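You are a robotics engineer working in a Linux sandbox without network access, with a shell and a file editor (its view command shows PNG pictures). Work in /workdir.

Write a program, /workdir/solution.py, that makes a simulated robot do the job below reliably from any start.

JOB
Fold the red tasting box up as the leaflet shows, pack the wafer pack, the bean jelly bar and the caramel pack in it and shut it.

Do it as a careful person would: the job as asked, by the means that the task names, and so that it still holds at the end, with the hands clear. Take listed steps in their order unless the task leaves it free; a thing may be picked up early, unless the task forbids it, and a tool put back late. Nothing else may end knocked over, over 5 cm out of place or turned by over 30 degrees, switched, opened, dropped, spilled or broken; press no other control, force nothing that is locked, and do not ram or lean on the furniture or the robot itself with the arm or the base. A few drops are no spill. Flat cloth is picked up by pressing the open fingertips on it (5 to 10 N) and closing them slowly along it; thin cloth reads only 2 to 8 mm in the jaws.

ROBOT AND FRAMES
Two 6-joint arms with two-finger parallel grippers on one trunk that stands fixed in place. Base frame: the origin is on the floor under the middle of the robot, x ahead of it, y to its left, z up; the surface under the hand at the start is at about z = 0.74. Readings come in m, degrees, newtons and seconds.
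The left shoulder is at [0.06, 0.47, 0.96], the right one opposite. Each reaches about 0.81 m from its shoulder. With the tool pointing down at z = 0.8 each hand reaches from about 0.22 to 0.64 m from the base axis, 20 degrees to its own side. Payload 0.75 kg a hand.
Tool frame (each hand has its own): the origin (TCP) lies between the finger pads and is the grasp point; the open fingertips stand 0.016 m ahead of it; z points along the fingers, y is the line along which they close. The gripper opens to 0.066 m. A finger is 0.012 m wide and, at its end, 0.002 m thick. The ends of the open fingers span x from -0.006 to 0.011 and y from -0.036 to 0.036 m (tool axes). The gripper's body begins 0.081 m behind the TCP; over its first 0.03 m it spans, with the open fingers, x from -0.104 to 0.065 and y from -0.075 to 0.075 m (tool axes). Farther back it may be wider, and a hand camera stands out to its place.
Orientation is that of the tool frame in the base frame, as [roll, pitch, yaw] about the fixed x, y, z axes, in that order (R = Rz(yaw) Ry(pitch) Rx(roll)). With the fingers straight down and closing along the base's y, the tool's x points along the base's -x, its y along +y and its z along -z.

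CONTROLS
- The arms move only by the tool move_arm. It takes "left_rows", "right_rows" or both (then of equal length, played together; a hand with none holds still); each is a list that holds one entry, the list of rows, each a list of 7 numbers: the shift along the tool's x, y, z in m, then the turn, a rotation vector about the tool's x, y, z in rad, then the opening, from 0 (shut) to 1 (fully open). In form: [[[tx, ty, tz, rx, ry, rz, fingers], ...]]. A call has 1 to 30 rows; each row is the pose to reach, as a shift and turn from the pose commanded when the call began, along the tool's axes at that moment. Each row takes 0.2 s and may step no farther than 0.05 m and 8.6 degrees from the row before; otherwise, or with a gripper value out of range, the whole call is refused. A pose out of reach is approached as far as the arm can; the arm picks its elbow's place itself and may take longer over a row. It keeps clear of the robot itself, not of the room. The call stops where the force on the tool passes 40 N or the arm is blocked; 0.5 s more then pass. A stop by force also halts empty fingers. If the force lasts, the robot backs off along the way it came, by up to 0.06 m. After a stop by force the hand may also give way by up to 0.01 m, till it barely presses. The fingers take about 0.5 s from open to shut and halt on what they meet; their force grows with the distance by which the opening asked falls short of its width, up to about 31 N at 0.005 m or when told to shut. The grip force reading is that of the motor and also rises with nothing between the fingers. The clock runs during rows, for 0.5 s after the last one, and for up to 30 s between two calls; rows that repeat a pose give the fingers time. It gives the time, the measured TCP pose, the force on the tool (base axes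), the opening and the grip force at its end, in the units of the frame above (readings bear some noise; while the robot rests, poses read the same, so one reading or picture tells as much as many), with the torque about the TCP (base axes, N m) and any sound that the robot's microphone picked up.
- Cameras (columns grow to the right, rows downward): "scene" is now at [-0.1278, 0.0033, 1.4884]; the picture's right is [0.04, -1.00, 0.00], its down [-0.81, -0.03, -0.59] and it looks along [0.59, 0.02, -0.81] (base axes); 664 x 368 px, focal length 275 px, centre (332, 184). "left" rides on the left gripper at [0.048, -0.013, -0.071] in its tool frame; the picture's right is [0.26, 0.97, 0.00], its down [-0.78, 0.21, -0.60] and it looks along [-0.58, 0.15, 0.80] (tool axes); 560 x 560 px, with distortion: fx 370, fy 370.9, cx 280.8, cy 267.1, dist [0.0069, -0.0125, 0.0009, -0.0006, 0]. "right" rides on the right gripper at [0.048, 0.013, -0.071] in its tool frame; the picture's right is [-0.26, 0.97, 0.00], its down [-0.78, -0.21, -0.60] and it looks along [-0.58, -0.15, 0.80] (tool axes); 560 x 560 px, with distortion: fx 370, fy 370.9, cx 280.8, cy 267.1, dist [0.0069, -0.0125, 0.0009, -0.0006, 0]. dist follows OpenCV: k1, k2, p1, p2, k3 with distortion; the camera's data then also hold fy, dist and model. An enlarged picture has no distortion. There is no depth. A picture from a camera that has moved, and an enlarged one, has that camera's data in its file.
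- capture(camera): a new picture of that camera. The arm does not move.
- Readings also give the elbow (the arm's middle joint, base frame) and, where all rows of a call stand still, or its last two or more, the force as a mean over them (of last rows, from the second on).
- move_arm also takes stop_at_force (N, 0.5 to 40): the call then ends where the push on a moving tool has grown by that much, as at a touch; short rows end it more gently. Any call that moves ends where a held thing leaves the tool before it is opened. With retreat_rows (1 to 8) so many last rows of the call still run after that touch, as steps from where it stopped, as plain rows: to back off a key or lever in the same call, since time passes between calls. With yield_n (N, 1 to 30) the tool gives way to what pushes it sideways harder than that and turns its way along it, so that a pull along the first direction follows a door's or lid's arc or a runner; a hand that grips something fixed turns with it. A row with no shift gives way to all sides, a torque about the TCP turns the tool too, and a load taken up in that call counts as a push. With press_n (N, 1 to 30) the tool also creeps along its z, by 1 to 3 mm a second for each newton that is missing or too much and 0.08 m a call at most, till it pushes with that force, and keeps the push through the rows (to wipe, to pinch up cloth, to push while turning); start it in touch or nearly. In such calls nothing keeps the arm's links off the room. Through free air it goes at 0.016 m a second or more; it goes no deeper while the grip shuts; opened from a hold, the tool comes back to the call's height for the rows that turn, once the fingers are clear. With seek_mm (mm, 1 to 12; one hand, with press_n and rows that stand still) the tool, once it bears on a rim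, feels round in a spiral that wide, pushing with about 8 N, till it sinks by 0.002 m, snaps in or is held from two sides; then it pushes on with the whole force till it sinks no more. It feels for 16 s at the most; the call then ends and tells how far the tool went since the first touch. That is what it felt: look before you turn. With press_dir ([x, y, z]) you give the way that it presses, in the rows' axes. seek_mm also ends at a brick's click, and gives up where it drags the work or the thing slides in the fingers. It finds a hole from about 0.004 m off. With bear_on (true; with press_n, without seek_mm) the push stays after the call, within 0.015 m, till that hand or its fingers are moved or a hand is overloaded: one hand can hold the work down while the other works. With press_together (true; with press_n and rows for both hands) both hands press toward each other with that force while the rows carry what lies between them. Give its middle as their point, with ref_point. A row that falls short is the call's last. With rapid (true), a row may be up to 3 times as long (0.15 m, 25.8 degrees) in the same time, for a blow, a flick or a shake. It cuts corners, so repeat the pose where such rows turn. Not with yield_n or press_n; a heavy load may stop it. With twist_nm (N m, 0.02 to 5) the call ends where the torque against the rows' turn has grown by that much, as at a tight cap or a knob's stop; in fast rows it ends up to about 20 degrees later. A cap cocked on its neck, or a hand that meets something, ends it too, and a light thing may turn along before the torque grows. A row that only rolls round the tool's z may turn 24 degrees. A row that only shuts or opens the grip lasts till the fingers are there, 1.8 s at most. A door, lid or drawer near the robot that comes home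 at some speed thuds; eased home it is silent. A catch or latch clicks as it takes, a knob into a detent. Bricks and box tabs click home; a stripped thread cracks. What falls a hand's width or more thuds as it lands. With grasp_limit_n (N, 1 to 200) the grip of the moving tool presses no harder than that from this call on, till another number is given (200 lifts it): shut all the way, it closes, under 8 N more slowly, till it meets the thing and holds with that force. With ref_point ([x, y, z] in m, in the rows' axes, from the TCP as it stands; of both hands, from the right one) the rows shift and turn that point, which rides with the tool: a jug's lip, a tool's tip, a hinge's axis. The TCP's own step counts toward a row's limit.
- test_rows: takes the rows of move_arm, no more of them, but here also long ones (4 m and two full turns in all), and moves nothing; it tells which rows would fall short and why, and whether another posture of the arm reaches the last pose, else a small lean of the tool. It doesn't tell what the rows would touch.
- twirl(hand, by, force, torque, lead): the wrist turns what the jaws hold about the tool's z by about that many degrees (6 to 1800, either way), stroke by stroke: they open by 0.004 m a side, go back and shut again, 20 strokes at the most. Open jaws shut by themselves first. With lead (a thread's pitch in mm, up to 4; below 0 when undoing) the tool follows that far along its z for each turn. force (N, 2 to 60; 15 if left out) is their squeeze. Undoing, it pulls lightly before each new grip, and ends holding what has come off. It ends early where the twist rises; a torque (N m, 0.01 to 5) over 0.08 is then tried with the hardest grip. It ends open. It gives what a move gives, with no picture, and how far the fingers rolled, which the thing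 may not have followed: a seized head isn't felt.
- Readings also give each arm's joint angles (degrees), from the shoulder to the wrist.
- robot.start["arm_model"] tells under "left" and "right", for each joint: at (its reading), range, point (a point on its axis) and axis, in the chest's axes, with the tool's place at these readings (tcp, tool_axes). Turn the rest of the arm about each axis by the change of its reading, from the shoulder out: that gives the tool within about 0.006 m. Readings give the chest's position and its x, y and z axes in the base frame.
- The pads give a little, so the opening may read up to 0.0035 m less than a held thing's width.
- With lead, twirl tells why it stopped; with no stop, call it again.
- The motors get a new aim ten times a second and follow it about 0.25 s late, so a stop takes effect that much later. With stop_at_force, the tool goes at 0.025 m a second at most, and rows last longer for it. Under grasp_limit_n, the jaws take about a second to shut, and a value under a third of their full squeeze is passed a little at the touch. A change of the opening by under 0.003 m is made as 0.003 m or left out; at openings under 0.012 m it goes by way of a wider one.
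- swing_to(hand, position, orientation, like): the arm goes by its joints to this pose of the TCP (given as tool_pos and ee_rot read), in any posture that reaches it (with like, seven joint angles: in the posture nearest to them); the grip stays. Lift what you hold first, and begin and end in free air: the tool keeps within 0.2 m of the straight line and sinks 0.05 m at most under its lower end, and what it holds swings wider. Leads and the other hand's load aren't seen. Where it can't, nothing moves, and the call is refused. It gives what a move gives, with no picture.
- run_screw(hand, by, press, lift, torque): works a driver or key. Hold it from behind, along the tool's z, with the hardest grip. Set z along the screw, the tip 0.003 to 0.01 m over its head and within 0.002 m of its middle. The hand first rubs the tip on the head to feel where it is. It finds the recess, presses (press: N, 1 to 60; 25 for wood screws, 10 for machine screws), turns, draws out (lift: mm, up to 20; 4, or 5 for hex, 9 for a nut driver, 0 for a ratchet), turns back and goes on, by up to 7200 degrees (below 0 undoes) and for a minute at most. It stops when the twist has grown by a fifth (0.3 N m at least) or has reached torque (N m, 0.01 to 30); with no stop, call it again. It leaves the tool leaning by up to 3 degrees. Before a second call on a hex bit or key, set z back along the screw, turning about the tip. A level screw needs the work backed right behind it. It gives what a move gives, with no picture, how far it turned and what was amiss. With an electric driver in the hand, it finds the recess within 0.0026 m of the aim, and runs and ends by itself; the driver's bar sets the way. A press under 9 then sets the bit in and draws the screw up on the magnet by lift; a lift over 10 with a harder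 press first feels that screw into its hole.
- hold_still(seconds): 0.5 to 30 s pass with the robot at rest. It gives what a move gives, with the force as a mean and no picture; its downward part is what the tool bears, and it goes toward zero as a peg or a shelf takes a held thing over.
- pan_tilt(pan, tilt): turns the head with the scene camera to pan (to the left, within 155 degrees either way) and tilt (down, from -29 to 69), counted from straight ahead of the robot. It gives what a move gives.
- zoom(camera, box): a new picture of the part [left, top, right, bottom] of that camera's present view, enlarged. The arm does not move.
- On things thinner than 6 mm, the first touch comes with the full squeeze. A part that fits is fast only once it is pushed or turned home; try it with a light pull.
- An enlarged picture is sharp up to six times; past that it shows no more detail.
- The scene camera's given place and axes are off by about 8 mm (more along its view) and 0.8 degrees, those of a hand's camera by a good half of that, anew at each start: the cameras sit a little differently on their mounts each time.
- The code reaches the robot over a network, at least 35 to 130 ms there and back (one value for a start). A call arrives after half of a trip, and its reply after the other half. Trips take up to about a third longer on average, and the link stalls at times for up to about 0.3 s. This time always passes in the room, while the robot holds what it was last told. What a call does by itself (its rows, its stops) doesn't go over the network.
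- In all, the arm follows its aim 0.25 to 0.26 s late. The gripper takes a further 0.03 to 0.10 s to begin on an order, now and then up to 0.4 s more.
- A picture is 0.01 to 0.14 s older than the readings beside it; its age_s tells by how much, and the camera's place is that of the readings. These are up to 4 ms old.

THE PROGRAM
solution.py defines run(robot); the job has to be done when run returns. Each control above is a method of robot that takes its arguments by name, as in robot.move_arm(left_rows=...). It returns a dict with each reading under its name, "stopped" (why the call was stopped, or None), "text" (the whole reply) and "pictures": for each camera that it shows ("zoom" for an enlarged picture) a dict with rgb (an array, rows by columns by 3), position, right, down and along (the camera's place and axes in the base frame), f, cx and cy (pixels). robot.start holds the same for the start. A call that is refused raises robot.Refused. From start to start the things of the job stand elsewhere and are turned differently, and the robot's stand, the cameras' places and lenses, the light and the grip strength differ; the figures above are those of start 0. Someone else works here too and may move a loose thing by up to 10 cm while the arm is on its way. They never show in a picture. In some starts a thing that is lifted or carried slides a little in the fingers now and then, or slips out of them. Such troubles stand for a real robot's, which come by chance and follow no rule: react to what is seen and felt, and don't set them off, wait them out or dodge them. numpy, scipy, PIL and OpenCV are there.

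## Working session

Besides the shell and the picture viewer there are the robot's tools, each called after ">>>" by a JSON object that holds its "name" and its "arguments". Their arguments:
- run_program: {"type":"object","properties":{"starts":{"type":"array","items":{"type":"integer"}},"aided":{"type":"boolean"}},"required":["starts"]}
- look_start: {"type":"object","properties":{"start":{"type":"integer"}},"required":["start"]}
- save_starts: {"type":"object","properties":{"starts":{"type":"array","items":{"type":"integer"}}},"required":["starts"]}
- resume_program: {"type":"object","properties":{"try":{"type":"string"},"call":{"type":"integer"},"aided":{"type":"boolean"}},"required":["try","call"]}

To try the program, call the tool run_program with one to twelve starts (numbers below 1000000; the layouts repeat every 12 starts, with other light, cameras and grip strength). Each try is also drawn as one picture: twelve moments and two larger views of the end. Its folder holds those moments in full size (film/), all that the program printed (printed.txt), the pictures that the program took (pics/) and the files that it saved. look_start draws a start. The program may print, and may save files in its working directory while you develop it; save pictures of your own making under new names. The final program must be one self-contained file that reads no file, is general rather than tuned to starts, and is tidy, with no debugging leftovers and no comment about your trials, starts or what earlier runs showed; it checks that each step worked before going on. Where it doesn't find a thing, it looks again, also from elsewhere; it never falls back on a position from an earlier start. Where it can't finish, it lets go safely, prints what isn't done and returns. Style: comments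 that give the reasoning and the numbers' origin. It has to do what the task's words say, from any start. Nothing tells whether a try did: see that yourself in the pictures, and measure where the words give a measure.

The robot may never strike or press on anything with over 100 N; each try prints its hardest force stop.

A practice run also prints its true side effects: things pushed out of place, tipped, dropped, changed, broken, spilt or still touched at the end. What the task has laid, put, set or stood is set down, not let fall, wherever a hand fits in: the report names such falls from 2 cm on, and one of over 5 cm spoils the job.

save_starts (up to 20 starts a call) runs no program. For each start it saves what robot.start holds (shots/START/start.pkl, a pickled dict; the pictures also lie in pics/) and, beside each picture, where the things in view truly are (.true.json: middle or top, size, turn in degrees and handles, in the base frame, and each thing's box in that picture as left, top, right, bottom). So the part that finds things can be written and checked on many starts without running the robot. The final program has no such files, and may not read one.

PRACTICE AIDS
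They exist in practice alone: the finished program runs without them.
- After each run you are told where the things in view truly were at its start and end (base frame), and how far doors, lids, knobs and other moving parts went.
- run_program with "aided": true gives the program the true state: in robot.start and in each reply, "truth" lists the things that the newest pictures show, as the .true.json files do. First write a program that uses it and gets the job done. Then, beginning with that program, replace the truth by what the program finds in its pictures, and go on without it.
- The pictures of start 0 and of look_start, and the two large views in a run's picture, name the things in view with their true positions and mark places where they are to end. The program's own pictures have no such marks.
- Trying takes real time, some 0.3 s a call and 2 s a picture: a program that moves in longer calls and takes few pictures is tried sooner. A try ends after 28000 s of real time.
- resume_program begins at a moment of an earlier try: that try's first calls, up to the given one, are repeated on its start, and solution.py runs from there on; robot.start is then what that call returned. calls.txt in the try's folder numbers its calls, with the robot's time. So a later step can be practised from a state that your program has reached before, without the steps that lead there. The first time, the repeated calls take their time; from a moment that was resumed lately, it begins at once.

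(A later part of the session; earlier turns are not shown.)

```bash
cd /workdir; cat dev/lid.py; cat dev/hull.py; cat dry.py; cat dev/truth.py; cat sv.py; cat mk
```

```text
import copy
def tilted(b,deg,**ang):
    t=copy.deepcopy(b); c=b.at(0,-82,-1.5); T=rotv(b.R[:,0]*np.radians(deg)); t.R=T@b.R; t.p=c+T@(b.p-c); t.ang.update(ang); return t
class Tip(Way):
    def __init__(s,J,sign,u=0):
        s.box=J.box; s.sign=sign; s.u=u
        Way.__init__(s,'right',[s.at(0,0.04,0.04),s.at(0,0.04),s.at(20),s.at(45)],tag=(sign,))
    def at(s,deg,w=0.0,back=0.0):
        b=tilted(s.box,deg); up=b.R[:,2]
        return b.at(s.u,-78,32)+back*up,frame(-up,s.sign*b.R[:,1]),w/GAP
def clear(w,name,boxes):
    out=9
    for A,b in zip(w.parts(),boxes):
        F=b.frames(); G=card_gaps(A,{k:F[k] for k in('lid','flap','near_w','far_w') if k!=name}); k=min(G,key=G.get)
        if G[k]<out: out=G[k]; who=k
    return round(out*1000),who
def wing_ways(J,name,top,leans):
    s=1 if name=='far_w' else -1; states=[{name:x} for x in(J.box.ang[name],45,90,top)]
    return [Pinch(J,'left',name,(s*116,262-8),(-s*np.sin(t),-np.cos(t)),sign,0,states,w=0.06,back=0.04) for t in np.radians(leans) for sign in(1,-1)]
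def pinch_lid_parts(J,deg=35,top=128):
    g=J.g; flat=J.box; T=J.choose([Tip(J,sg) for sg in(1,-1)]); J.enter(T); h='left'
    g.move({'right':[T.keys[1]]}); g.move({'right':[T.at(0)]},grasp_limit_n=200); g.arm['right'].width=0.13; g.show('right','grip')
    g.move({'right':[(*T.at(x),-3*Z) for x in np.linspace(0,deg,8)[1:]]}); g.show('right','tilt')
    g.zoom_at(J.cam,flat.at(0,60,60),0.33); print([ (t['name'],t['centre'],t.get('tilt'),t.get('now')) for t in g.last['truth'] if t['name'] in('red tasting box','red tasting box lid','red tasting box back wall','red tasting box lid flap')])
    J.box=tilted(flat,deg,back=-2,lid=-1)
    for name in('near_w','far_w'):
        S=J.choose(wing_ways(J,name,top,(15,))); J.enter(S); st=S.states
        g.move({h:[S.keys[1]]}); g.show(h,'in'); g.move({h:[S.at(st[0])]},grasp_limit_n=200); g.arm[h].width=0.05; g.show(h,'shut')
        for a,c in zip(st,st[1:]): g.move({h:[S.at(x) for x in steps(a,c)]},turn=8); g.show(h,c)
        g.call('hold_still',seconds=5); end={name:0.6*(top-12)}
        g.move({h:[S.at(x) for x in steps(st[-1],end)]},turn=8); g.arm[h].width=None
        g.move({h:[S.at(end,0.035),S.at(end,0.035,0.04),S.at(end,0.035,0.09)]}); g.show(h,'off'); flat.ang.update(end); J.box.ang.update(end); g.swing(h,[0.33,0.47,1.05],DOWN)
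    def flap(sign,d,x,w=0.0,back=0.0):
        k=min(1,d/8); R,p=tilted(flat,d,back=-2*k,lid=-1*k,flap=x).frames()['flap']; z=-R[:,1]
        return p+R@[0,0.318,0]-back*z,frame(z,sign*R[:,2]),w/GAP
    path=[(deg,0),(20,30),(8,60),(0,90),(0,top)]
    S=J.choose([Way(h,[flap(sg,deg,0,0.06,0.04),flap(sg,deg,0,0.06)]+[flap(sg,*x) for x in path],sign=sg) for sg in(1,-1)]); J.enter(S)
    g.move({h:[S.keys[1]]}); g.move({h:[S.keys[2]]},grasp_limit_n=200); g.arm[h].width=0.05; g.show(h,'shut')
    for a,c in zip(np.array(path),np.array(path[1:])):
        xs=np.linspace(a,c,5)[1:]; g.move({h:[flap(S.sign,*x) for x in xs],'right':[T.at(x[0]) for x in xs]},turn=8); g.show(h,c)
    g.call('hold_still',seconds=5); rest=0.6*(top-12)
    g.move({h:[flap(S.sign,0,x) for x in np.linspace(top,rest,6)[1:]]},turn=8); g.arm[h].width=None
    g.move({h:[flap(S.sign,0,rest,0.035),flap(S.sign,0,rest,0.035,0.04)]}); g.show(h,'off'); flat.ang['flap']=rest; J.box=flat
    g.arm['right'].width=None; g.move({'right':[(*T.at(0),0*Z),T.at(0,0.04),T.at(0,0.04,0.04)]})
def overbend(J,name,top,dwell=10):
    b=J.box; U,V=b.R[:,0],b.R[:,1]; states=[{name:x} for x in(100,130,top)]; avoid=standing(J,{})
    s={'near_w':-1,'far_w':1,'flap':0}[name]
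    ways=pads(J,'left',name,(225,245) if s else (0,),(0,8) if s else (0,),V if s else U,states)
    S,H,_=J.pair(ways,holds(J,'right',[(0,40),(0,20),(0,0)],-V,avoid=avoid)); J.tell(S); J.tell(H)
    way=turn_up(J,S,H,states); J.g.call('hold_still',seconds=dwell); J.g.show(S.h,'dwell')
    ease(J,S,H,way); unpress(J,H)
def raise_back(J):
    g=J.g; h='left'; states=[{'near_w':90,'back':x} for x in(0,45,90)]
    ways=[Pinch(J,h,'near_w',(-120,210),(np.cos(t),-np.sin(t)),sign,abs(t-0.7)*10,states,w=0.04,back=0.04) for t in np.radians((30,40,50)) for sign in(1,-1)]
    S,H,_=J.pair(ways,holds(J,'right',[(0,-40),(35,-40)],-J.box.R[:,1],w=0.02,leans=(0,10,20),avoid=standing(J,{}))); J.tell(S); J.tell(H)
    J.enter(H,S); press(J,H,10)
    g.move({h:[S.keys[1]]}); g.move({h:[S.at(states[0])]},grasp_limit_n=200); g.arm[h].width=0.05; g.show(h,'shut')
    for a,c in zip(states,states[1:]): g.move({h:[S.at(x) for x in steps(a,c,6)]},turn=8); g.show(h,c)
    g.call('hold_still',seconds=10); end={'near_w':90,'back':50}
    g.move({h:[S.at(x) for x in steps(states[-1],end,6)]},turn=8); g.arm[h].width=None
    g.move({h:[S.at(end,0.035),S.at(end,0.035,0.05)]}); g.show(h,'off'); unpress(J,H)
class Shut(Way):
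    def __init__(s,J,sign,lean,states):
        s.box=b=J.box; a=np.radians(lean); s.R=frame(-Z*np.cos(a)-b.R[:,1]*np.sin(a),sign*b.R[:,0]); s.tag=(sign,lean); s.sign=sign
        first=s.at(states[0],12)
        Way.__init__(s,'left',[(first[0]+Z*0.03,*first[1:]),first]+[s.at(x) for x in states],lean/10)
    def at(s,ang,out=0,w=0.05):
        F,p=s.box.frames(**ang)['lid']; e,m=F[:,1],F[:,2]; slope=ang['back']+ang['lid']; C=p+F@[0,0.2836,-T2]; V=s.box.R[:,1]
        down,away=(s.R[:,2],V) if slope<70 else (-e,-m)
        tip=C+down*np.interp(slope,(100,150),(0.02,0.085))+away*0.015; P=SHEETS['lid']@F.T+p
        for i in range(6): tip=tip-away*(gap_to(hand_parts(*tipped(tip,s.R,w)[:2],w)['f+'],P)-T2)
        return tipped(tip+away*out/1000,s.R,w)
def vblock(b,sign,lid,flap,out=0,a=11,r=23):
    ang=dict(back=90,lid=lid,flap=flap); A=b.at(0,283.6-a,-1.5,'lid',**ang); L=b.at(0,283.6+r,-1.5,'flap',**ang)
    y=unit(A-L); z=np.cross(y,b.R[:,0]); z=-z*np.sign(z[2]); w=np.linalg.norm(A-L)
    return tipped((A+L)/2-z*out/1000,frame(z,sign*y),w)
def shut(J):
    g=J.g; b=J.box; h='left'; st=[dict(back=x,lid=y) for x,y in((b.ang['back'],b.ang['lid']),(70,2),(90,8),(90,28),(90,45),(90,63))]
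    rims=[]; V=b.R[:,1]; rest=b.ang['flap']
    for sg in(1,-1):
        R=frame(V-Z,sg*V); tip=b.at(0,-77,52.5); rims.append(Way('right',[tipped(tip+Z*0.01,R),tipped(tip,R)],sign=sg,tag=sg))
    S,H,_=J.pair([Shut(J,sg,40,st) for sg in(-1,)],rims); J.tell(S); J.tell(H); J.enter(H,S); press(J,H,12); g.show('right','rim')
    g.move({h:[S.keys[1]]})
    for a,c in zip(st,st[1:]): g.move({h:[S.at(x) for x in steps(a,c,5)]})
    g.show(h,'half'); p,R,_=H.keys[1]; vb=lambda *a,**k: vblock(b,H.sign,*a,**k)
    g.move({'right':[(p,R,0,0*Z),(p-R[:,2]*0.03,R,0),(p-R[:,2]*0.03-V*0.02+Z*0.05,R,0.3),vb(62,rest,out=30),vb(62,rest,out=8),vb(65,rest)]},turn=5); g.show('right','vblock')
    R=frame(-Z*np.cos(0.45)-V*np.sin(0.45),S.sign*b.R[:,0]); tip=b.at(0,82,51)
    B=Way(h,[tipped(tip+Z*0.012,R,0.05),tipped(tip,R,0.05)]); p=S.at(st[-1],15)
    g.move({h:[p,(p[0]+V*0.06,R,p[2]),B.keys[0]]}); g.settle(h); press(J,B,14); g.show(h,'rear')
    g.arm['right'].at=-H.sign
    for lid,flap,N in((66,rest+12,1.5),(68,95,3),(70,110,5),(74,110,5),(77,108,5),(79,104,4)):
        g.move({'right':[(*vb(lid,flap),N*V)]*2},turn=4); g.show('right',(lid,flap))
    g.arm['right'].at=H.sign; R=frame(V-1.7*Z,H.sign*V)
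    for lid,N in((80,1),(85,3),(90,5),(91,9)):
        g.move({'right':[(*tipped(b.at(0,269,-1.5,'lid',back=90,lid=lid),R,0.012 if lid<82 else 0,H.sign),-N*Z)]*2},turn=4); g.show('right',lid)
    g.call('hold_still',seconds=15); g.show(h,'dwell'); unpress(J,B); J.park(h)
    p,R=g.arm['right'].goal
    for dz in(0,10,60): g.move({'right':[(p+Z*dz/1000,R,0,0*Z)]}); g.show('right',dz)
    for i in range(2): g.call('hold_still',seconds=30); g.call('capture',camera='scene'); g.show('right','wait')
from scipy.spatial import ConvexHull
def _block(x0,x1,y0,y1,z0,z1): return [(x,y,z) for x in(x0,x1) for y in(y0,y1) for z in(z0,z1)]
def _solid(corners,pitch=6.0):
    V=np.array(corners,float); H=ConvexHull(V); P=[V]
    for i,j in {tuple(sorted((t[k],t[k-1]))) for t in H.simplices for k in range(3)}:
        P.append(np.linspace(V[i],V[j],2+int(np.linalg.norm(V[i]-V[j])/pitch))[1:-1])
    return np.unique(H.equations.round(6),axis=0)/[1,1,1,1000],np.vstack(P)/1000
BODY={'rail':_solid(_block(-22,22,-76,76,-103,-72),10),'wrist':_solid(_block(-40,30,-35,35,-215,-85),14),
      'housing':_solid(_block(-118,-40,-27,27,-145,-95),12),'camera':_solid(_block(22,63,-27,27,-92,-69),10)}
FINGER=_solid(_block(-6,6,0,2.5,16,16)+_block(-22,22,5,27,-35,-35)+_block(-29,29,7,28,-72,-55))
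def hand_parts(p,R,w):
    out={n:(R,p,*b) for n,b in BODY.items()}
    out['f+']=(R,p+R[:,1]*w/2,*FINGER); out['f-']=(R*[1,-1,1],p-R[:,1]*w/2,*FINGER)
    return out
def gap_to(part,P):
    R,p,E,_=part; return (((P-p)@R)@E[:,:3].T+E[:,3]).max(1).min()
def points_of(part): R,p,_,P=part; return P@R.T+p
def hands_gap(A,B):
    PA=np.vstack([points_of(x) for x in A.values()]); PB=np.vstack([points_of(x) for x in B.values()])
    return min(min(gap_to(x,PB) for x in A.values()),min(gap_to(x,PA) for x in B.values()))
def room_gap(A):
    P=np.vstack([points_of(x) for n,x in A.items() if n[0]!='f'])
    return (P[:,2]-0.743).min(),np.maximum(P[:,0]-0.18,P[:,2]-0.846).min()
def _sheet(poly,pitch=5.0):
    V=np.array(poly,float); P=[np.linspace(a,b,2+int(np.linalg.norm(a-b)/2.5)) for a,b in zip(V,np.roll(V,1,0))]
    G=np.mgrid[V[:,0].min():V[:,0].max():pitch,V[:,1].min():V[:,1].max():pitch].reshape(2,-1).T
    P.append(G[[cv2.pointPolygonTest(V.astype(np.float32),(float(x),float(y)),False)>0 for x,y in G]])
    P=np.vstack(P); return np.column_stack([P,np.zeros(len(P))])/1000
SHEETS={n:_sheet(x[3]) for n,x in PANELS.items()}
def card_gaps(A,frames,names=None):
    out={}
    for n in names or frames:
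        R,p=frames[n]; P=SHEETS[n]@R.T+p
        for k,x in A.items(): out[k,n]=gap_to(x,P)-T2
    return out
# dry run of solution.py against a kinematic mock: python3 dry.py START [RUN CALL]
import sys,pickle,json,glob,copy,numpy as np,runpy,os
S=runpy.run_path('solution.py')
from scipy.spatial.transform import Rotation as Rot
class Mock:
    class Refused(Exception): pass
    def __init__(s,start,run=None,call=None):
        s.start=pickle.load(open(f'shots/{start}/start.pkl','rb'))
        s.start['truth']=json.load(open(f'shots/{start}/pics/000_scene.true.json'))['things']
        if run:
            for e in pickle.load(open(glob.glob(f'runs/{run}_*')[0]+'/log.pkl','rb')):
                if e[0]<=int(call): s.start.update(e[3])
        s.r=dict(s.start); s.q={h:S['joints'](s.r,h) for h in S['HANDS']}; s.cmd={h:S['fk'](h,s.q[h]) for h in s.q}; s.m={h:[] for h in s.q}
    def put(s,h,p,R,near,g=None):
        q=S['ik'](h,p,R,near); assert q is not None,(h,p)
        if np.abs(q-near).max()>0.5: print('JUMP',h,np.degrees(near).round(),np.degrees(q).round())
        s.cmd[h]=(p,R); s.q[h]=q; s.m[h].append(np.degrees(q)); qq=q+S['sag'](h,q); p,R=S['fk'](h,qq)
        s.r[h+'_tool_pos']=list(p); s.r[h+'_ee_rot']=list(Rot.from_matrix(R).as_euler('xyz',degrees=True)); s.r[h+'_joint angles']=S['like'](h,qq)
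        if g is not None: s.r[h+'_grip_width']=g*0.066
    bad={}
    def out(s): s.r['stopped']=None; return dict(s.r)
    def swing_to(s,hand,position,orientation,like):
        s.put(hand,np.array(position),Rot.from_euler('xyz',orientation,degrees=True).as_matrix(),np.radians(np.delete(like,2))*S['SIGN'][hand]); return s.out()
    def move_arm(s,**k):
        for h in s.q:
            if h+'_rows' in k:
                p0,R0=s.cmd[h]; last=np.zeros(3); lr=np.eye(3); assert len(k[h+'_rows'][0])<=30
                for r in k[h+'_rows'][0]:
                    r=np.array(r); M=S['rotv'](r[3:6]); f=3 if k.get('rapid') else 1
                    assert np.linalg.norm(r[:3]-last)<=0.05*f,'step'; assert np.degrees(np.linalg.norm(S['logr'](lr.T@M)))<=8.6*f,'turn'
                    last,lr=r[:3],M; s.put(h,p0+R0@r[:3],R0@M,s.q[h],r[6])
        return s.out()
    def __getattr__(s,n):
        def f(**k):
            o=s.out(); o['pictures']=dict(s.start['pictures'],zoom=s.start['pictures']['scene']); return o
        return f
m=Mock(*sys.argv[1:]); S['run'].__globals__['DRY']=True
_move=S['Rig'].move
def move(g,paths,**k):
    last={h:(*g.arm[h].goal,g.arm[h].grip) for h in S['HANDS']}
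    for i in range(len(next(iter(paths.values())))):
        new={h:paths[h][i][:3] if h in paths else last[h] for h in last}
        for f in (0.5,1):
            A={}
            for h in last:
                (p0,R0,g0),(p,R,g1)=last[h],new[h]; w=g.arm[h].width or (g0 if g1 is None else g0+(g1-g0)*f)
                A[h]=S['hand_parts'](p0+(p-p0)*f,R0@S['rotv'](S['logr'](R0.T@R)*f),w*0.066)
            v={'hands':S['hands_gap'](*A.values())}
            for h in paths: v['table '+h],v['plate '+h]=S['room_gap'](A[h])
            for kk,x in v.items():
                if x<0.008: key=(g.n+1,kk); m.bad[key]=min(m.bad.get(key,99),round(x*1000))
        last={h:(x[0],x[1],last[h][2] if x[2] is None else x[2]) for h,x in new.items()}
    return _move(g,paths,**k)
S['Rig'].move=move
os.chdir('/tmp')
import io,contextlib
buf=io.StringIO()
try:
    with contextlib.redirect_stdout(buf): S['run'](m)
finally:
    print('\n'.join(l for l in buf.getvalue().splitlines() if 'JUMP' in l or 'PLAN' in l)[:1500])
    print('tight',m.bad)
    for h in m.m:
        if m.m[h]: print(h,'min',np.min(m.m[h],0).round(),'max',np.max(m.m[h],0).round())
print('dry ok')
_TRUE={'left side':'near side','right side':'far side','left back ear':'near back ear','right back ear':'far back ear','left front ear':'near front ear','right front ear':'far front ear','front wall':'front','wall top':'rim','inner wall':'inner','back wall':'back','lid':'lid','left lid wing':'near wing','right lid wing':'far wing','lid flap':'flap'}
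_MID={'near side':(-91.5,0),'far side':(91.5,0),'near back ear':(-116.8,78.2),'far back ear':(116.8,78.2),'near front ear':(-116.8,-78.2),'far front ear':(116.8,-78.2),'front':(0,-81.5),'rim':(0,-130.6),'inner':(0,-137.5),'back':(0,81.5),'lid':(0,130.6),'near wing':(-87.1,207.4),'far wing':(87.1,207.4),'flap':(0,283.6)}
SHORT=dict(zip(CREASES,'N F nb fb nf ff fr rim in bk lid nw fw fl'.split()))
def true_box(truth,old=None):
    b=Box(0,0,0,old.angles if old else None); piv={}
    for t in truth:
        n=_TRUE.get(t['name'][16:])
        if n: b.angles[n]=t['now']; piv[n]=t['pivot']
    if len(piv)<3: return Box(*old.place,b.angles) if old else None
    A=np.array([b.at(*_MID[n],0,n)[:2] for n in piv]); B=np.array([v[:2] for v in piv.values()]); a=A-A.mean(0); c=B-B.mean(0)
    th=np.degrees(np.arctan2((a[:,0]*c[:,1]-a[:,1]*c[:,0]).sum(),(a*c).sum()))
    return Box(*(B.mean(0)-turned(Z,th)[:2,:2]@A.mean(0)),th,b.angles)
def brief(b,other=None,tol=1.5):
    x,y,w=b.place
    return f'{x*1000:.0f},{y*1000:.0f},{w:.1f} '+' '.join(f'{SHORT[n]}={a:.0f}' for n,a in b.angles.items() if abs(a-(other[n] if other else 0))>tol)
# offline helpers for the src build
import glob,json,pickle,time,os,sys
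for _f in sorted(glob.glob('/workdir/src/*.py')): exec(compile(open(_f).read(),_f,'exec'))
np.set_printoptions(precision=3,suppress=True,linewidth=180)
def loadpic(f):
    d=json.load(open(f[:-4]+'.json')); d['rgb']=cv2.imread(f)[...,::-1].copy(); return d
exec(open('/workdir/dev/truth.py').read())
#!/bin/bash
cd /workdir/dev; cat base.py kin.py model.py hull.py rig.py "$@" > ../solution.py; python3 -m py_compile ../solution.py
```

```bash
cd /workdir; for r in 025 026 032 034 035 036 038 039 040 042 043 046 047 051; do echo "== $r"; grep -h PLAN runs/${r}_*/printed.txt | grep -v gap | head -12; done; cat dev/e12.py; cat dev/rig.py
```

```text
== 025
PLAN near right -68 -20.0 1 11.7 z [ 0.01  0.34 -0.94] x [-0.04 -0.94 -0.34]
PLAN near left 68 10.0 1 17.5 z [-0.01 -0.17 -0.98] x [-0.04 -0.98  0.17]
PLAN near left 35 10 -1 10.2 z [-0.01 -0.17 -0.98] x [ 0.03  0.98 -0.17]
PLAN near left 35 20 -1 18.0 z [-0.   -0.34 -0.94] x [ 0.01  0.94 -0.34]
PLAN near left 35 30 -1 59.5 z [-0.01 -0.5  -0.87] x [ 0.01  0.87 -0.5 ]
PLAN near left 35 30 -1 37.4 z [ 0.02 -0.5  -0.87] x [-0.04  0.87 -0.5 ]
== 026
PLAN right 8.7 (-45, 20, -5) z [ 0.1  0.3 -0.9] x [-0.  -0.9 -0.3]
PLAN left 5.7 (10, 55, 10) z [-0.  -0.2 -1. ] x [-0.  -1.   0.2]
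PLAN right 9.0 (-68, 30) z [ 0.1  0.5 -0.9] x [-0.   0.9  0.5]
PLAN left 7.6 (68, 10) z [ 0.6 -0.2 -0.8] x [ 0.1  1.  -0.1]
== 032
PLAN left 15.5 (50, 20) z [ 0.3 -0.4 -0.9] x [-0.1 -0.9  0.3]
PLAN right 2.6 (-45, 10, 20) z [ 0.2  0.2 -0.9] x [-0.7 -0.6 -0.3]
== 034
PLAN left 9.2 (45, 20) z [ 0.3 -0.3 -0.9] x [ 0.1  0.9 -0.3]
PLAN right 5.9 (-20, -25, 30) z [-0.   0.5 -0.9] x [-0.   0.9  0.5]
PLAN left 1.3 0 z [ 0. -0. -1.] x [-1.  -0.1  0. ]
PLAN right 4.8 (0, -40, 20) z [-0.   0.3 -0.9] x [-0.1  0.9  0.3]
PLAN left 1.0 0 z [ 0. -0. -1.] x [-1.  -0.1  0. ]
PLAN right 4.8 (0, -40, 20) z [-0.   0.3 -0.9] x [-0.1  0.9  0.3]
PLAN right 1.1 0 z [ 0.  0. -1.] x [-1.  -0.1 -0. ]
PLAN left 4.9 (0, 40, 20) z [ 0.  -0.3 -0.9] x [ 0.1 -0.9  0.3]
PLAN right 9.5 24 z [ 0.2  0.3 -0.9] x [-1.  -0.1 -0.3]
PLAN left 4.9 (0, 60, 0) z [ 0. -0. -1.] x [ 0.1 -1.   0. ]
== 035
PLAN left 0.8  z [-0. -0. -1.] x [-1.  0.  0.]
PLAN right 1.0  z [-0. -0. -1.] x [-1.  0.  0.]
PLAN left 25.7 ((-138, 114.2), (np.float64(1.0), np.float64(0.0)), -1) z [ 0.1  0.  -1. ] x [-0.6  0.8 -0.1]
PLAN right 8.8 (0, -60, 40) z [-0.   0.6 -0.8] x [-0.   0.8  0.6]
PLAN left 2.8 ((138, 114.2), (np.float64(-1.0), np.float64(0.0)), -1) z [-0.1 -0.  -1. ] x [-0.5 -0.8  0.1]
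PLAN right 5.8 (0, -40, 30) z [-0.   0.5 -0.9] x [-0.   0.9  0.5]
PLAN right 30.2 ((-138, -114.2), (np.float64(0.9902680687415704), np.float64(-0.13917310096006544)), 1) z [ 0.2  0.1 -1. ] x [-0.5 -0.8 -0.2]
PLAN left 6.2 (0, 40, 20) z [ 0.  -0.3 -0.9] x [ 0.  -0.9  0.3]
PLAN right 9.1 ((138, -114.2), (np.float64(-0.9902680687415704), np.float64(-0.13917310096006544)), 1) z [-0.2  0.1 -1. ] x [-0.5  0.8  0.2]
PLAN left 6.2 (0, 40, 20) z [ 0.  -0.3 -0.9] x [ 0.  -0.9  0.3]
== 036
PLAN right 1.3 (0, 0) z [ 0.  -0.3 -1. ] x [-1. -0. -0.]
PLAN left 7.9 (0, 45, 30) z [ 0.  -0.5 -0.9] x [ 0.  -0.9  0.5]
PLAN right 1.7  z [ 0. -0. -1.] x [-1. -0.  0.]
PLAN left 6.9 (0, 30, 40) z [ 0.  -0.6 -0.8] x [ 0.  -0.8  0.6]
== 038
== 039
PLAN left 0.8  z [-0. -0. -1.] x [-1.  0.  0.]
PLAN right 1.1  z [-0. -0. -1.] x [-1.  0.  0.]
PLAN left 4.7 (45, 10) z [-0.1 -0.2 -1. ] x [-0.1  1.  -0.2]
PLAN right 6.9 (-20, -25, 40) z [-0.   0.6 -0.8] x [-0.   0.8  0.6]
PLAN left 29.1 ((-138, 114.2), (np.float64(1.0), np.float64(0.0)), -1) z [ 0.1  0.  -1. ] x [-0.6  0.8 -0. ]
PLAN right 8.8 (0, -60, 40) z [-0.   0.6 -0.8] x [-0.   0.8  0.6]
PLAN left 2.2 ((138, 114.2), (np.float64(-1.0), np.float64(0.0)), -1) z [-0.1 -0.  -1. ] x [-0.5 -0.9  0. ]
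PLAN right 5.8 (0, -40, 30) z [-0.   0.5 -0.9] x [-0.   0.9  0.5]
PLAN right 21.1 ((-138, -114.2), (np.float64(0.9902680687415704), np.float64(-0.13917310096006544)), 1) z [ 0.2  0.1 -1. ] x [-0.5 -0.9 -0.2]
PLAN left 16.6 (0, 40, 20) z [ 0.  -0.3 -0.9] x [ 0.1 -0.9  0.3]
== 040
PLAN left 0.5 ((-138, 0), (1, 0), 1) z [ 0.  0. -1.] x [-0.  1.  0.]
PLAN right 5.0 ((138, -114.2), (np.float64(-0.9902680687415704), np.float64(-0.13917310096006544)), 1) z [-0.1  0.1 -1. ] x [-0.5  0.8  0.2]
PLAN left 6.9 (-30, 50, 0) z [-0. -0. -1.] x [-0. -1.  0.]
PLAN right 1.3 (0, 0) z [-0.  -0.3 -1. ] x [-1.  0. -0.]
PLAN left 9.3 (0, 65, 20) z [-0.  -0.3 -0.9] x [-0.  -0.9  0.3]
PLAN right 1.8  z [-0. -0. -1.] x [-1.  0.  0.]
PLAN left 8.1 (0, 65, 10) z [-0.  -0.2 -1. ] x [-0.  -1.   0.2]
== 042
PLAN right 1.8  z [-0. -0. -1.] x [-1.  0.  0.]
PLAN left 11.1 (0, 65, 20) z [-0.  -0.3 -0.9] x [-0.  -0.9  0.3]
== 043
PLAN right 0.7 ((-138, 0), (1, 0), -1) z [ 0.  0. -1.] x [ 0. -1. -0.]
PLAN left 3.6 (235, 0) z [-0.3  0.  -1. ] x [-0. -1.  0.]
PLAN right 10.0 (20, 175, 38, 0) z [ 0.   0.6 -0.8] x [0.  0.8 0.6]
PLAN left 3.2 (235, 0) z [-0.3  0.  -1. ] x [-0.1 -1.   0. ]
PLAN right 9.0 (20, 175, 38, 0) z [ 0.1  0.6 -0.8] x [0.1 0.8 0.6]
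PLAN left 11.5 (250, 20) z [ 0.2 -0.4 -0.9] x [-0.3 -0.9  0.3]
PLAN right 3.4 (-20, 195, 30, 180) z [ 0.3  0.4 -0.9] x [-0.5 -0.7 -0.5]
PLAN left 6.7 (235, 10) z [ 0.2 -0.2 -0.9] x [-0.2 -1.   0.2]
PLAN right 7.1 (-20, 195, 38, 0) z [ 0.1  0.6 -0.8] x [0.1 0.8 0.6]
PLAN left 4.3 (0, 10) z [-0.1  0.3 -1. ] x [-1.   0.1  0.2]
PLAN right 5.0 (0, 190, 38, 225) z [ 0.3  0.5 -0.8] x [-0.9 -0.1 -0.4]
PLAN left 4.3 (0, 10) z [-0.1  0.3 -0.9] x [-1.   0.1  0.2]
== 046
PLAN right 2.8 (1,) z [ 0.   0.7 -0.7] x [-1.  0. -0.]
PLAN left 4.6 ((-116, 254), (np.float64(0.25881904510252074), np.float64(-0.9659258262890683)), -1) z [-0.2 -0.7 -0.7] x [ 0.6 -0.6  0.5]
PLAN left 4.1 ((116, 254), (np.float64(-0.25881904510252074), np.float64(-0.9659258262890683)), -1) z [ 0.2 -0.7 -0.7] x [ 0.6  0.6 -0.5]
PLAN left 2.6  z [ 0.   0.6 -0.8] x [-1.  0.  0.]
== 047
PLAN left 3.1 (225, 0) z [ 0.1 -0.  -1. ] x [-0. -1.  0.]
PLAN right 1.9 (0, 40, 10, 180) z [ 0.   0.2 -1. ] x [-0.  -1.  -0.2]
PLAN left 2.5 (225, 0) z [-0.1  0.  -1. ] x [-0. -1.  0.]
PLAN right 1.9 (0, 40, 10, 180) z [ 0.   0.2 -1. ] x [-0.  -1.  -0.2]
PLAN left 0.7 (0, 0) z [-0.  -0.1 -1. ] x [-1.  0.  0.]
PLAN right 1.9 (0, 40, 10, 180) z [ 0.   0.2 -1. ] x [-0.  -1.  -0.2]
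PLAN left 20.0 ((-120, 210), (np.float64(0.6427876096865394), np.float64(-0.766044443118978)), 1) z [ 0.   0.6 -0.8] x [0.  0.8 0.6]
PLAN right 2.8 (35, -40, 0, 180) z [ 0.  0. -1.] x [-0. -1.  0.]
== 051
PLAN left 20.7 ((-120, 210), (np.float64(0.6427876096865394), np.float64(-0.766044443118978)), 1) z [ 0.   0.6 -0.8] x [0.  0.8 0.6]
PLAN right 2.8 (35, -40, 0, 180) z [ 0.  0. -1.] x [-0. -1.  0.]
PLAN left 7.2 (-1, 40) z [ 0.  -0.6 -0.8] x [ 0.  -0.8  0.6]
PLAN right 2.1 1 z [-0.   0.7 -0.7] x [-1. -0. -0.]
def raises(J,h,name,edge,share,top):
    ways=[]; b=J.box
    for sign in (1,-1):
        def at(t,out=0,rise=0,sign=sign):
            Rf,pf=b.frames(**{k:t*x for k,x in share.items()})[name]; n=Rf[:,1]*np.sign(edge); up=Rf[:,2]
            slope=np.degrees(np.arcsin(n[2])); R=leaning((None,n,up,None),-3-max(0,slope-20)*0.7,0,Z,sign)
            return tipped(pf+Rf@np.array([0,edge,-1.5+rise])/1000+n*out/1000,R,0.045,sign),n,up
        ways.append(Way(h,[at(0,4,8)[0],at(0)[0],at(top)[0]],at=at,sign=sign))
    return ways
def run(robot):
    J=resumed(robot); g=J.g; U,V=J.box.R[:,0],J.box.R[:,1]
    try:
      for h,o,name,edge,share,tops,N in(('left','right','flap',324,dict(back=1,lid=0.7,flap=0.15),(1,2,4,7,11,16,22,28),5),('right','left','inner',-183.8,dict(front=1,rim=0.45,inner=0.4),(2,4,7,11,16,22,28),6)):
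        S,H=J.pair(raises(J,h,name,edge,share,tops[-1]),holds(J,o,[(0,0),(0,-40*np.sign(edge))],-V*np.sign(edge),avoid=[{'near':J.box.frames()['near']}]))
        J.enter(H,S); press(J,H,14); g.arm[S.h].at=S.sign; _,n,up=S.at(0)
        def show(t):
            J.state(); p,R=g.pose(S.h); tip=p+TIP*R[:,2]+S.sign*g.r[S.h+'_grip_width']/2*R[:,1]; Rf,pf=J.seen.frames()[name]; x=(tip-pf)@Rf*1000
            print(t,'r%.1f ov%.1f'%(abs(x[1])-abs(edge),1.5-x[2]),'f',g.r[S.h+'_gripper_force'],*['%.1f'%J.seen.ang[k] for k in share],'t%.1f'%g.r['t'])
        g.move({S.h:[(*S.at(0,4,3)[0],np.zeros(3)),(*S.at(0,3)[0],-3*Z),(*S.at(0)[0],-2*Z-2*n),(*S.at(0)[0],-2*Z-N*n)]},step=0.01); show('push')
        for t in tops:
            k,n,up=S.at(t); g.move({S.h:[(*k,-N*n+0.5*up)]},turn=7); show(t)
        g.move({S.h:[S.at(x)[0] for x in np.linspace(t,8,4)[1:]]+[(*S.at(8,8)[0],np.zeros(3)),S.at(8,10,30)[0]]}); show('down'); unpress(J,H); see(J)
    finally: g.save()
FRICTION=np.radians([0.2,0.68,0.44,0.12,0.12,0.18])
STIFF=np.array([60,265,227,15,37,10.])
TIP=0.016; GAP=0.066
def sag(h,q):
    p,R,pts,ax=chain(h,q); G=np.array([0,0,-1.]); hand=0.55*R[:,2]-0.12*R[:,0]
    out=np.zeros(6)
    out[1]=2.55*ax[1]@np.cross(pts[3]-pts[1],G)+0.15*ax[1]@np.cross(hand,G)
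    out[2]=1.5*ax[2]@np.cross(pts[3]-pts[2],G)+0.15*ax[2]@np.cross(hand,G)
    out[3]=1.1*ax[3]@np.cross(hand,G); out[4]=0.9*ax[4]@np.cross(hand,G); out[5]=0.1*ax[5]@np.cross(R[:,0],G)
    return np.radians(out)
class Arm:
    def __init__(s,h):
        s.h=h; s.cal=np.zeros(18); s.grip=1.0; s.fric=np.zeros(6); s.trim=np.zeros(6); s.force=np.zeros(3); s.push=np.zeros(6); s.at=0.0; s.width=None
    def true(s,q,cal=None):
        c=s.cal if cal is None else cal
        p,R=fk(s.h,q+np.radians(c[:6])); B=rotv(np.radians(c[9:12]))
        return SH[s.h]+B@(p-SH[s.h])+c[6:9]/1000,B@R
    def solve(s,p,R,near,strict=True):
        B=rotv(np.radians(s.cal[9:12])); dq=np.radians(s.cal[:6])
        q=ik(s.h,SH[s.h]+B.T@(p-s.cal[6:9]/1000-SH[s.h]),B.T@R,None if near is None else near+dq)
        if not strict: return None if q is None else q-dq
        if q is None or np.any(q-dq<QLO) or np.any(q-dq>QHI): raise ValueError(f'{s.h} cannot reach {p} {None if q is None else np.degrees(q)}')
        return q-dq
    def within(s,p,R,near):
        tip=p+TIP*R[:,2]; axis=unit(np.cross(R[:,2],tip-SH[s.h]))
        for lean in range(40):
            L=rotv(axis*np.radians(lean))@R; q=s.solve(tip-TIP*L[:,2],L,near,False)
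            if q is not None and q[1]<np.radians(67) and q[2]>np.radians(24):
                if np.any(q<QLO) or np.any(q>QHI): break
                return q,lean
        raise ValueError(f'{s.h} hand cannot reach {p}')
    def plan(s,poses,most=6):
        best=None
        for flip in (1,-1):
            try:
                q,worst=s.within(*poses[0][:2],None)
                if flip<0: q=s.within(*poses[0][:2],np.array([*q[:3],q[3]-np.pi*np.sign(q[3]),-q[4],q[5]-np.pi*np.sign(q[5])]))[0]
                Q=[q]
                for (p0,R0,*_),(p,R,*_) in zip(poses,poses[1:]):
                    w=logr(R0.T@R); n=1+int(np.linalg.norm(w)/0.15+np.linalg.norm(p-p0)/0.05)
                    for j in range(1,n+1): q,lean=s.within(p0+(p-p0)*j/n,R0@rotv(w*j/n),Q[-1]); Q.append(q); worst=max(worst,lean)
            except ValueError: continue
            Q=np.array(Q); room=np.degrees(np.minimum(Q-QLO,QHI-Q).min(0))
            if worst>most or np.abs(np.diff(Q,axis=0)).max(initial=0)>1: continue
            cost=worst**2+np.sum(np.maximum(0,np.array([10,10,15,20,15,15])-room)**2)/10+np.maximum(0,25-np.degrees(np.abs(Q[:,4]).min()))**2/10+np.degrees(np.abs(Q[:,[3,5]]).max(0)).sum()/50
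            if best is None or cost<best[0]: best=(cost,Q[0])
        return best
class Rig:
    def __init__(s,robot):
        s.robot=robot; s.r=robot.start; s.arm={h:Arm(h) for h in HANDS}; s.n=0; s.log=[]; s.last=robot.start
        for h,a in s.arm.items():
            a.q=s.q(h); a.cmd=s.read(h); a.goal=a.true(a.q)
    def call(s,name,**k):
        r=getattr(s.robot,name)(**k); s.n+=1
        if 'left_tool_pos' in r: s.r=r
        if r.get('stopped'): print('STOPPED',s.n,r['stopped'])
        for kk in r:
            if 'sound' in kk or 'hear' in kk or 'reach' in kk: print('NOTE',s.n,kk,r[kk])
        s.log.append((s.n,name,{h:(a.cmd,a.q.copy()) for h,a in s.arm.items()},{a:b for a,b in r.items() if a!='pictures'}))
        s.last=r
        if any('reach' in kk for kk in r): s.save(); raise ValueError('out of reach')
        return r
    def read(s,h):
        return np.array(s.r[h+'_tool_pos']),Rot.from_euler('xyz',s.r[h+'_ee_rot'],degrees=True).as_matrix()
    def q(s,h): return joints(s.r,h)
    def pose(s,h):
        q=s.q(h); p,R=s.arm[h].true(q)
        return p+s.read(h)[0]-fk(h,q)[0],R
    def swing(s,h,p,R,near=None):
        a=s.arm[h]; q=a.within(np.array(p,float),R,near)[0]
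        a.fric=FRICTION*np.clip((q-s.q(h))/FRICTION,-1,1); a.q=q; a.goal=(np.array(p,float),R); a.trim[:]=0
        qc=q-sag(h,q)+a.fric; a.cmd=fk(h,qc)
        return s.call('swing_to',hand=h,position=a.cmd[0].tolist(),orientation=Rot.from_matrix(a.cmd[1]).as_euler('xyz',degrees=True).tolist(),like=like(h,qc))
    def move(s,paths,step=0.025,turn=6.0,**k):
        hs=list(paths); seq={h:[] for h in hs}
        for i in range(len(paths[hs[0]])):
            n=1
            for h in hs:
                p,R,g=paths[h][i][:3]; a=s.arm[h]
                n=max(n,int(np.ceil(np.linalg.norm(p-a.goal[0])/step-1e-6)),int(np.ceil(np.degrees(np.linalg.norm(logr(a.goal[1].T@R)))/turn-1e-6)))
            for h in hs:
                a=s.arm[h]; p,R,g=paths[h][i][:3]; F0=a.force; F=np.array(paths[h][i][3],float) if len(paths[h][i])>3 else F0; p0,R0=a.goal; g0=a.grip; w=logr(R0.T@R)
                if g is None: g=g0
                for j in range(1,n+1):
                    q=a.within(p0+(p-p0)*j/n,R0@rotv(w*j/n),a.q)[0]
                    a.fric=np.clip(a.fric+4*(q-a.q),-FRICTION,FRICTION); a.q=q
                    pp,RR,pts,ax=chain(h,q); push=np.cross(ax,pp+TIP*RR[:,2]+a.at*GAP/2*(a.width or g0+(g-g0)*j/n)*RR[:,1]-pts)@(F0+(F-F0)*j/n)/STIFF
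                    a.fric=np.clip(a.fric+2*(push-a.push),-FRICTION,FRICTION); a.push=push
                    seq[h].append((*fk(h,q-sag(h,q)+a.fric+a.trim+push),g0+(g-g0)*j/n))
                a.goal=(np.array(p,float),R); a.grip=g; a.force=F
        fine={h:[(*s.arm[h].cmd,seq[h][0][2])] for h in hs}
        for row in zip(*seq.values()):
            steps=[(fine[h][-1],x,logr(fine[h][-1][1].T@x[1])) for h,x in zip(hs,row)]
            n=1+int(max(max(np.linalg.norm(b[0]-a[0])/0.048,np.degrees(np.linalg.norm(w))/8.4) for a,b,w in steps))
            for h,(a,b,w) in zip(hs,steps): fine[h]+=[(a[0]+(b[0]-a[0])*j/n,a[1]@rotv(w*j/n),a[2]+(b[2]-a[2])*j/n) for j in range(1,n+1)]
        seq={h:x[1:] for h,x in fine.items()}
        for i in range(0,len(seq[hs[0]]),30):
            rows={}
            for h in hs:
                p0,R0=s.arm[h].cmd; part=seq[h][i:i+30]
                rows[h+'_rows']=[[[*map(float,R0.T@(p-p0)),*map(float,logr(R0.T@R)),float(np.clip(g,0,1))] for p,R,g in part]]
                s.arm[h].cmd=part[-1][:2]
            r=s.call('move_arm',**rows,**k)
            if r['stopped']:
                for h in hs:
                    a=s.arm[h]; a.cmd=s.read(h); a.q=s.q(h); a.goal=s.pose(h); a.force=np.zeros(3); a.push=np.zeros(6); a.fric=np.zeros(6)
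                break
        return r
    def go(s,h,p,R=None,g=None,F=None,**k):
        return s.move({h:[(np.array(p,float),s.arm[h].goal[1] if R is None else R,g,s.arm[h].force if F is None else F)]},**k)
    def settle(s,h,gain=1.0):
        a=s.arm[h]; p,R=s.read(h); a.trim=np.clip(a.trim+gain*(a.q-ik(h,p,R,a.q)),-0.03,0.03)
    def show(s,h,tag=''):
        p,R=s.pose(h); pc,Rc=s.arm[h].goal
        print(s.n,tag,h[0],'e',*np.round((p-pc)*1000,1),'r',*np.round(np.degrees(logr(Rc.T@R))).astype(int),'F',*np.round(s.r[h+'_contact_force']).astype(int),'w',round(s.r[h+'_grip_width']*1000,1),s.r[h+'_gripper_force'],s.truth())
    def truth(s):
        out=''
        for t in s.last.get('truth',[]):
            if t['name']=='red tasting box': out=f"B{t['centre'][0]*1000:.0f},{t['centre'][1]*1000:.0f},{t['centre'][2]*1000-741:.0f},{t['yaw']:.0f},t{t['tilt']}"+out
            if 'now' in t and abs(t['now'])>1.5: out+=f" {t['name'][16:].replace('left','N').replace('right','F')}={t['now']:.0f}"
        return out
    def zoom_at(s,cam,P,half):
        d=np.asarray(P)-cam['position']; z=d@cam['along']
        x=cam['cx']+cam['f']*(d@cam['right'])/z; y=cam['cy']+cam['f']*(d@cam['down'])/z
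        w=half*cam['f']/z; hh=w*368/664
        return s.call('zoom',camera='scene',box=[float(x-w),float(y-hh),float(x+w),float(y+hh)])['pictures']['zoom']
    def save(s): pickle.dump(s.log,open('log.pkl','wb'))
```

```bash
cd /workdir; for r in 032 033 034 038; do echo "== $r"; cut -c1-170 runs/${r}_*/printed.txt | head -34; done
```

```text
== 032
6 SEE 408,19,-1.5 
PLAN left 15.5 (50, 20) z [ 0.3 -0.4 -0.9] x [-0.1 -0.9  0.3]
PLAN right 2.6 (-45, 10, 20) z [ 0.2  0.2 -0.9] x [-0.7 -0.6 -0.3]
PLAN gap 19
phi4 N6 r45.6 ov-2.8 f 0.1 th 0.1 408,20,-1.3
6 r39.6 ov-7.6 f 0.1 th 0.1 408,20,-1.4
down r56.3 ov-9.0 f 0.1 th 0.1 408,20,-1.4
phi-3 N11 r48.2 ov1.7 f 8.0 th -0.0 406,20,-0.8
6 r48.3 ov1.5 f 5.0 th 2.9 405,20,-0.4
12 r48.6 ov1.6 f 5.8 th 8.9 405,20,-0.4
18 r48.7 ov1.5 f 5.8 th 14.9 405,20,-0.4
24 r48.8 ov1.7 f 6.0 th 20.9 405,20,-0.4
30 r32.8 ov-17.3 f 0.0 th 3.8 405,20,-0.4
down r62.5 ov-7.5 f 0.1 th 3.9 405,20,-0.4
phi4 N11 r33.7 ov-0.9 f 0.0 th 0.6 405,20,-0.4
6 r25.0 ov-1.4 f 0.0 th 3.4 405,20,-0.4
12 r19.7 ov-5.8 f 0.1 th 3.4 405,20,-0.4
18 r19.1 ov-10.4 f 0.0 th 3.4 405,20,-0.4
down r59.9 ov-8.9 f 0.1 th 3.4 405,20,-0.4
== 033
6 SEE 408,19,-1.5 
PLAN gap 29 19
PLAN gap 29 26
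PLAN left 15.5 (60, 30) z [ 0.2 -0.5 -0.8] x [ 0.2  0.9 -0.5]
PLAN right 3.9 (-20, -25, 10) z [ 0.   0.2 -1. ] x [0.  1.  0.2]
12 lift r-0.9 ov-2.6 f 6.8 e -4 4 -2 406,20,-0.3 far=16 near=72 near_b=-4 near_f=-4
13 down r10.1 ov-2.0 f 0.0 e 0 0 0 406,20,-0.3 near=72 near_b=-4 near_f=-4
14 touch r-0.6 ov-1.8 f 4.2 e -4 -2 3 406,21,-0.3 near=72 near_b=-4 near_f=-4
15 [50] r0.9 ov-1.7 f 4.7 e 4 7 -5 401,24,2.4 far=19 near=72 near_b=-4 near_f=-4
16 [100] r-53.4 ov-27.2 f 0.0 e -15 -8 -9 401,25,2.7 far=13 near=72 near_b=-4 near_f=-4
17 [146] r-72.3 ov-15.8 f 0.1 e -7 1 -10 401,25,2.7 far=13 near=72 near_b=-4 near_f=-4
18 off r-2.1 ov-49.4 f 0.1 e 1 -2 -3 401,25,2.7 far=13 near=72 near_b=-4 near_f=-4
24 SEE 401,25,2.6 far=13 near=72 near_b=-4 near_f=-4
== 034
6 SEE 401,25,2.6 
PLAN gap 24 15
PLAN left 9.2 (45, 20) z [ 0.3 -0.3 -0.9] x [ 0.1  0.9 -0.3]
PLAN right 5.9 (-20, -25, 30) z [-0.   0.5 -0.9] x [-0.   0.9  0.5]
12 lift r-3.6 ov11.3 f 7.1 e -5 0 -3 398,24,3.4 far=31 near=72 near_b=-4 near_f=-4
13 down r11.0 ov11.5 f 0.2 e 1 -3 1 398,24,3.4 far=14 near=72 near_b=-4 near_f=-4
14 touch r-2.5 ov7.7 f 3.4 e -5 -6 3 398,24,3.4 far=11 near=72 near_b=-4 near_f=-4
15 [50] r-4.8 ov6.3 f 3.7 e 0 -2 -1 396,25,4.5 far=38 near=72 near_b=-4 near_f=-4
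16 [100] r-13.4 ov2.8 f 2.4 e 0 -2 -1 396,26,4.8 far=89 near=72 near_b=-4 near_f=-4
17 [146] r-18.8 ov4.8 f 0.8 e 5 -1 2 396,26,4.8 far=133 near=72 near_b=-4 near_f=-4
18 off r16.8 ov4.8 f 0.1 e -1 -3 -4 396,26,4.8 far=67 near=72 near_b=-4 near_f=-4
24 SEE 397,27,4.9 far=67 near=72 near_b=-4 near_f=-4
PLAN gap 21 6
PLAN left 1.3 0 z [ 0. -0. -1.] x [-1.  -0.1  0. ]
PLAN right 4.8 (0, -40, 20) z [-0.   0.3 -0.9] x [-0.1  0.9  0.3]
30 51 l e -1.1 -3.2 0.8 r 0 0 1 F -7 8 2 w 0.0 25.2 397,27,4.7 far=67 near=90 near_b=14 near_f=-4
31 105 l e -7.9 3.0 -1.7 r -1 1 0 F -12 18 6 w 0.0 25.6 400,21,4.8 far=67 near=110 near_b=22 near_f=-4 front=2 back=-7 lid=5
32 160 l e 4.8 15.6 2.3 r -2 1 -1 F -10 27 16 w 0.0 25.9 404,16,5.1 far=67 near=112 near_b=20 near_f=-4 front=2 back=-7 lid=5
33 off l e 0.4 -1.2 0.6 r 0 0 0 F 0 0 -6 w 0.0 25.4 405,16,5.0 far=67 near=72 near_b=7 near_f=-4
39 SEE 404,19,4.7 far=67 near=72 near_b=7 near_f=-4
PLAN gap 21 6
PLAN left 1.0 0 z [ 0. -0. -1.] x [-1.  -0.1  0. ]
PLAN right 4.8 (0, -40, 20) z [-0.   0.3 -0.9] x [-0.1  0.9  0.3]
45 53 l e -2.9 -3.4 -2.2 r 0 1 -1 F 15 -8 -5 w 0.0 25.8 404,19,4.9 far=89 near=72 far_b=32 near_b=7 near_f=-4
46 107 l e 3.3 1.6 0.9 r 1 0 0 F -10 12 2 w 0.0 25.1 404,19,4.9 far=81 near=72 far_b=95 near_b=7 near_f=-4
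47 160 l e 7.9 7.8 0.3 r 0 0 -1 F -12 11 2 w 0.0 25.9 404,19,4.9 far=55 near=72 far_b=148 near_b=7 near_f=-4
48 off l e -0.3 0.7 -2.2 r 0 1 0 F 0 0 -5 w 0.0 25.9 404,19,4.9 far=54 near=72 far_b=77 near_b=7 near_f=-4
54 SEE 404,19,4.9 far=54 near=72 far_b=77 near_b=7 near_f=-4
PLAN gap 20 6
PLAN right 1.1 0 z [ 0.  0. -1.] x [-1.  -0.1 -0. ]
PLAN left 4.9 (0, 40, 20) z [ 0.  -0.3 -0.9] x [ 0.1 -0.9  0.3]
60 51 r e -2.5 3.2 0.8 r 0 0 0 F -9 -9 2 w 0.0 24.5 404,19,4.9 far=54 near=90 far_b=77 near_b=7 near_f=17
61 105 r e -3.2 0.9 -0.1 r 0 0 0 F -7 -13 3 w 0.0 25.0 404,19,4.9 far=54 near=88 far_b=77 near_b=7 near_f=103
62 160 r e -5.8 2.1 0.6 r 0 1 0 F -5 -12 2 w 0.0 25.0 404,19,4.9 far=54 near=59 far_b=77 near_b=7 near_f=158
== 038
6 SEE 397,27,4.9 far=67 near=72 near_b=-4 near_f=-4
PLAN gap 19 8
11 touch r-12.6 ov2.9 f 1.1 e 11 1 3 396,27,4.7 far=67 near=88 near_b=-4 near_f=-4
12 [100] r-9.6 ov3.0 f 1.2 e 8 2 0 396,27,4.7 far=67 near=114 near_b=-4 near_f=-4
13 [138] r-8.9 ov2.3 f 1.1 e 2 1 2 396,27,4.7 far=67 near=138 near_b=-7 near_f=-7
14 5 l e 2.7 0.5 1.1 r -1 1 1 F -9 10 6 w 45.2 1.8 397,26,4.7 far=67 near=140 near_b=-11 near_f=-11
15 off r16.8 ov2.6 f 0.0 e 1 -1 -1 396,26,4.6 far=67 near=80 near_b=-4 near_f=-4
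16 touch r-12.1 ov2.9 f 0.4 e 12 2 3 396,26,4.6 far=67 near=90 near_b=-4 near_f=-4
17 [100] r-7.5 ov2.7 f 1.1 e 10 3 2 396,26,4.6 far=67 near=115 near_b=-4 near_f=-4
18 [138] r-7.7 ov2.3 f 1.1 e 3 1 2 396,26,4.6 far=67 near=139 near_b=-7 near_f=-8
19 30 l e 3.6 -0.0 1.1 r -1 0 0 F -5 3 6 w 45.1 1.4 396,25,4.5 far=67 near=141 near_b=-13 near_f=-13
20 off r17.0 ov0.4 f 0.1 e -1 -1 -1 396,25,4.5 far=67 near=83 near_b=-4 near_f=-4
21 touch r-12.7 ov2.8 f 0.1 e 12 3 3 396,25,4.5 far=67 near=90 near_b=-4 near_f=-4
22 [100] r-8.0 ov2.8 f 0.9 e 10 4 2 396,25,4.5 far=67 near=115 near_b=-4 near_f=-4
23 [138] r-8.4 ov2.3 f 1.3 e 2 2 2 396,25,4.5 far=67 near=138 near_b=-7 near_f=-7
24 30 l e 3.8 1.0 0.5 r -1 0 0 F -5 4 6 w 45.1 1.8 397,24,4.4 far=67 near=141 near_b=-15 near_f=-15
25 off r17.9 ov-0.1 f 0.1 e 0 -1 0 397,24,4.4 far=67 near=84 near_b=-4 near_f=-4
26 touch r-12.8 ov2.9 f 0.4 e 11 4 2 397,24,4.4 far=67 near=88 near_b=-4 near_f=-4
27 [100] r-8.4 ov2.7 f 1.1 e 10 3 1 397,24,4.4 far=67 near=115 near_b=-4 near_f=-4
28 [138] r-8.6 ov2.1 f 1.3 e 2 1 2 397,24,4.4 far=67 near=138 near_b=-7 near_f=-7
29 off r16.6 ov-0.5 f 0.1 e 0 -1 -1 397,24,4.4 far=67 near=84 near_b=-4 near_f=-4
30 touch r-13.1 ov2.7 f 0.6 e 13 1 2 397,24,4.4 far=67 near=90 near_b=-4 near_f=-4
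31 [138] r-8.7 ov2.0 f 1.6 e 2 0 1 397,24,4.4 far=67 near=139 near_b=-8 near_f=-8
32 off r16.8 ov-2.4 f 0.0 e 1 -2 -1 397,24,4.4 far=67 near=84 near_b=-4 near_f=-4
33 touch r-12.6 ov2.6 f 0.9 e 13 4 3 397,24,4.4 far=67 near=91 near_b=-4 near_f=-4
34 [138] r-9.6 ov2.4 f 1.4 e 1 1 1 397,24,4.4 far=67 near=139 near_b=-8 near_f=-8
35 off r16.2 ov-1.0 f 0.1 e -1 -1 -1 397,24,4.4 far=67 near=84 near_b=-4 near_f=-4
36 touch r-12.9 ov2.8 f 0.5 e 12 3 2 397,24,4.4 far=67 near=89 near_b=-4 near_f=-4
37 [138] r-8.7 ov2.2 f 0.6 e 2 1 2 397,24,4.4 far=67 near=138 near_b=-7 near_f=-7
38 off r16.4 ov-1.2 f 0.0 e -1 1 -1 397,24,4.4 far=67 near=84 near_b=-4 near_f=-4
44 SEE 397,24,4.4 far=67 near=84 near_b=-4 near_f=-4
```

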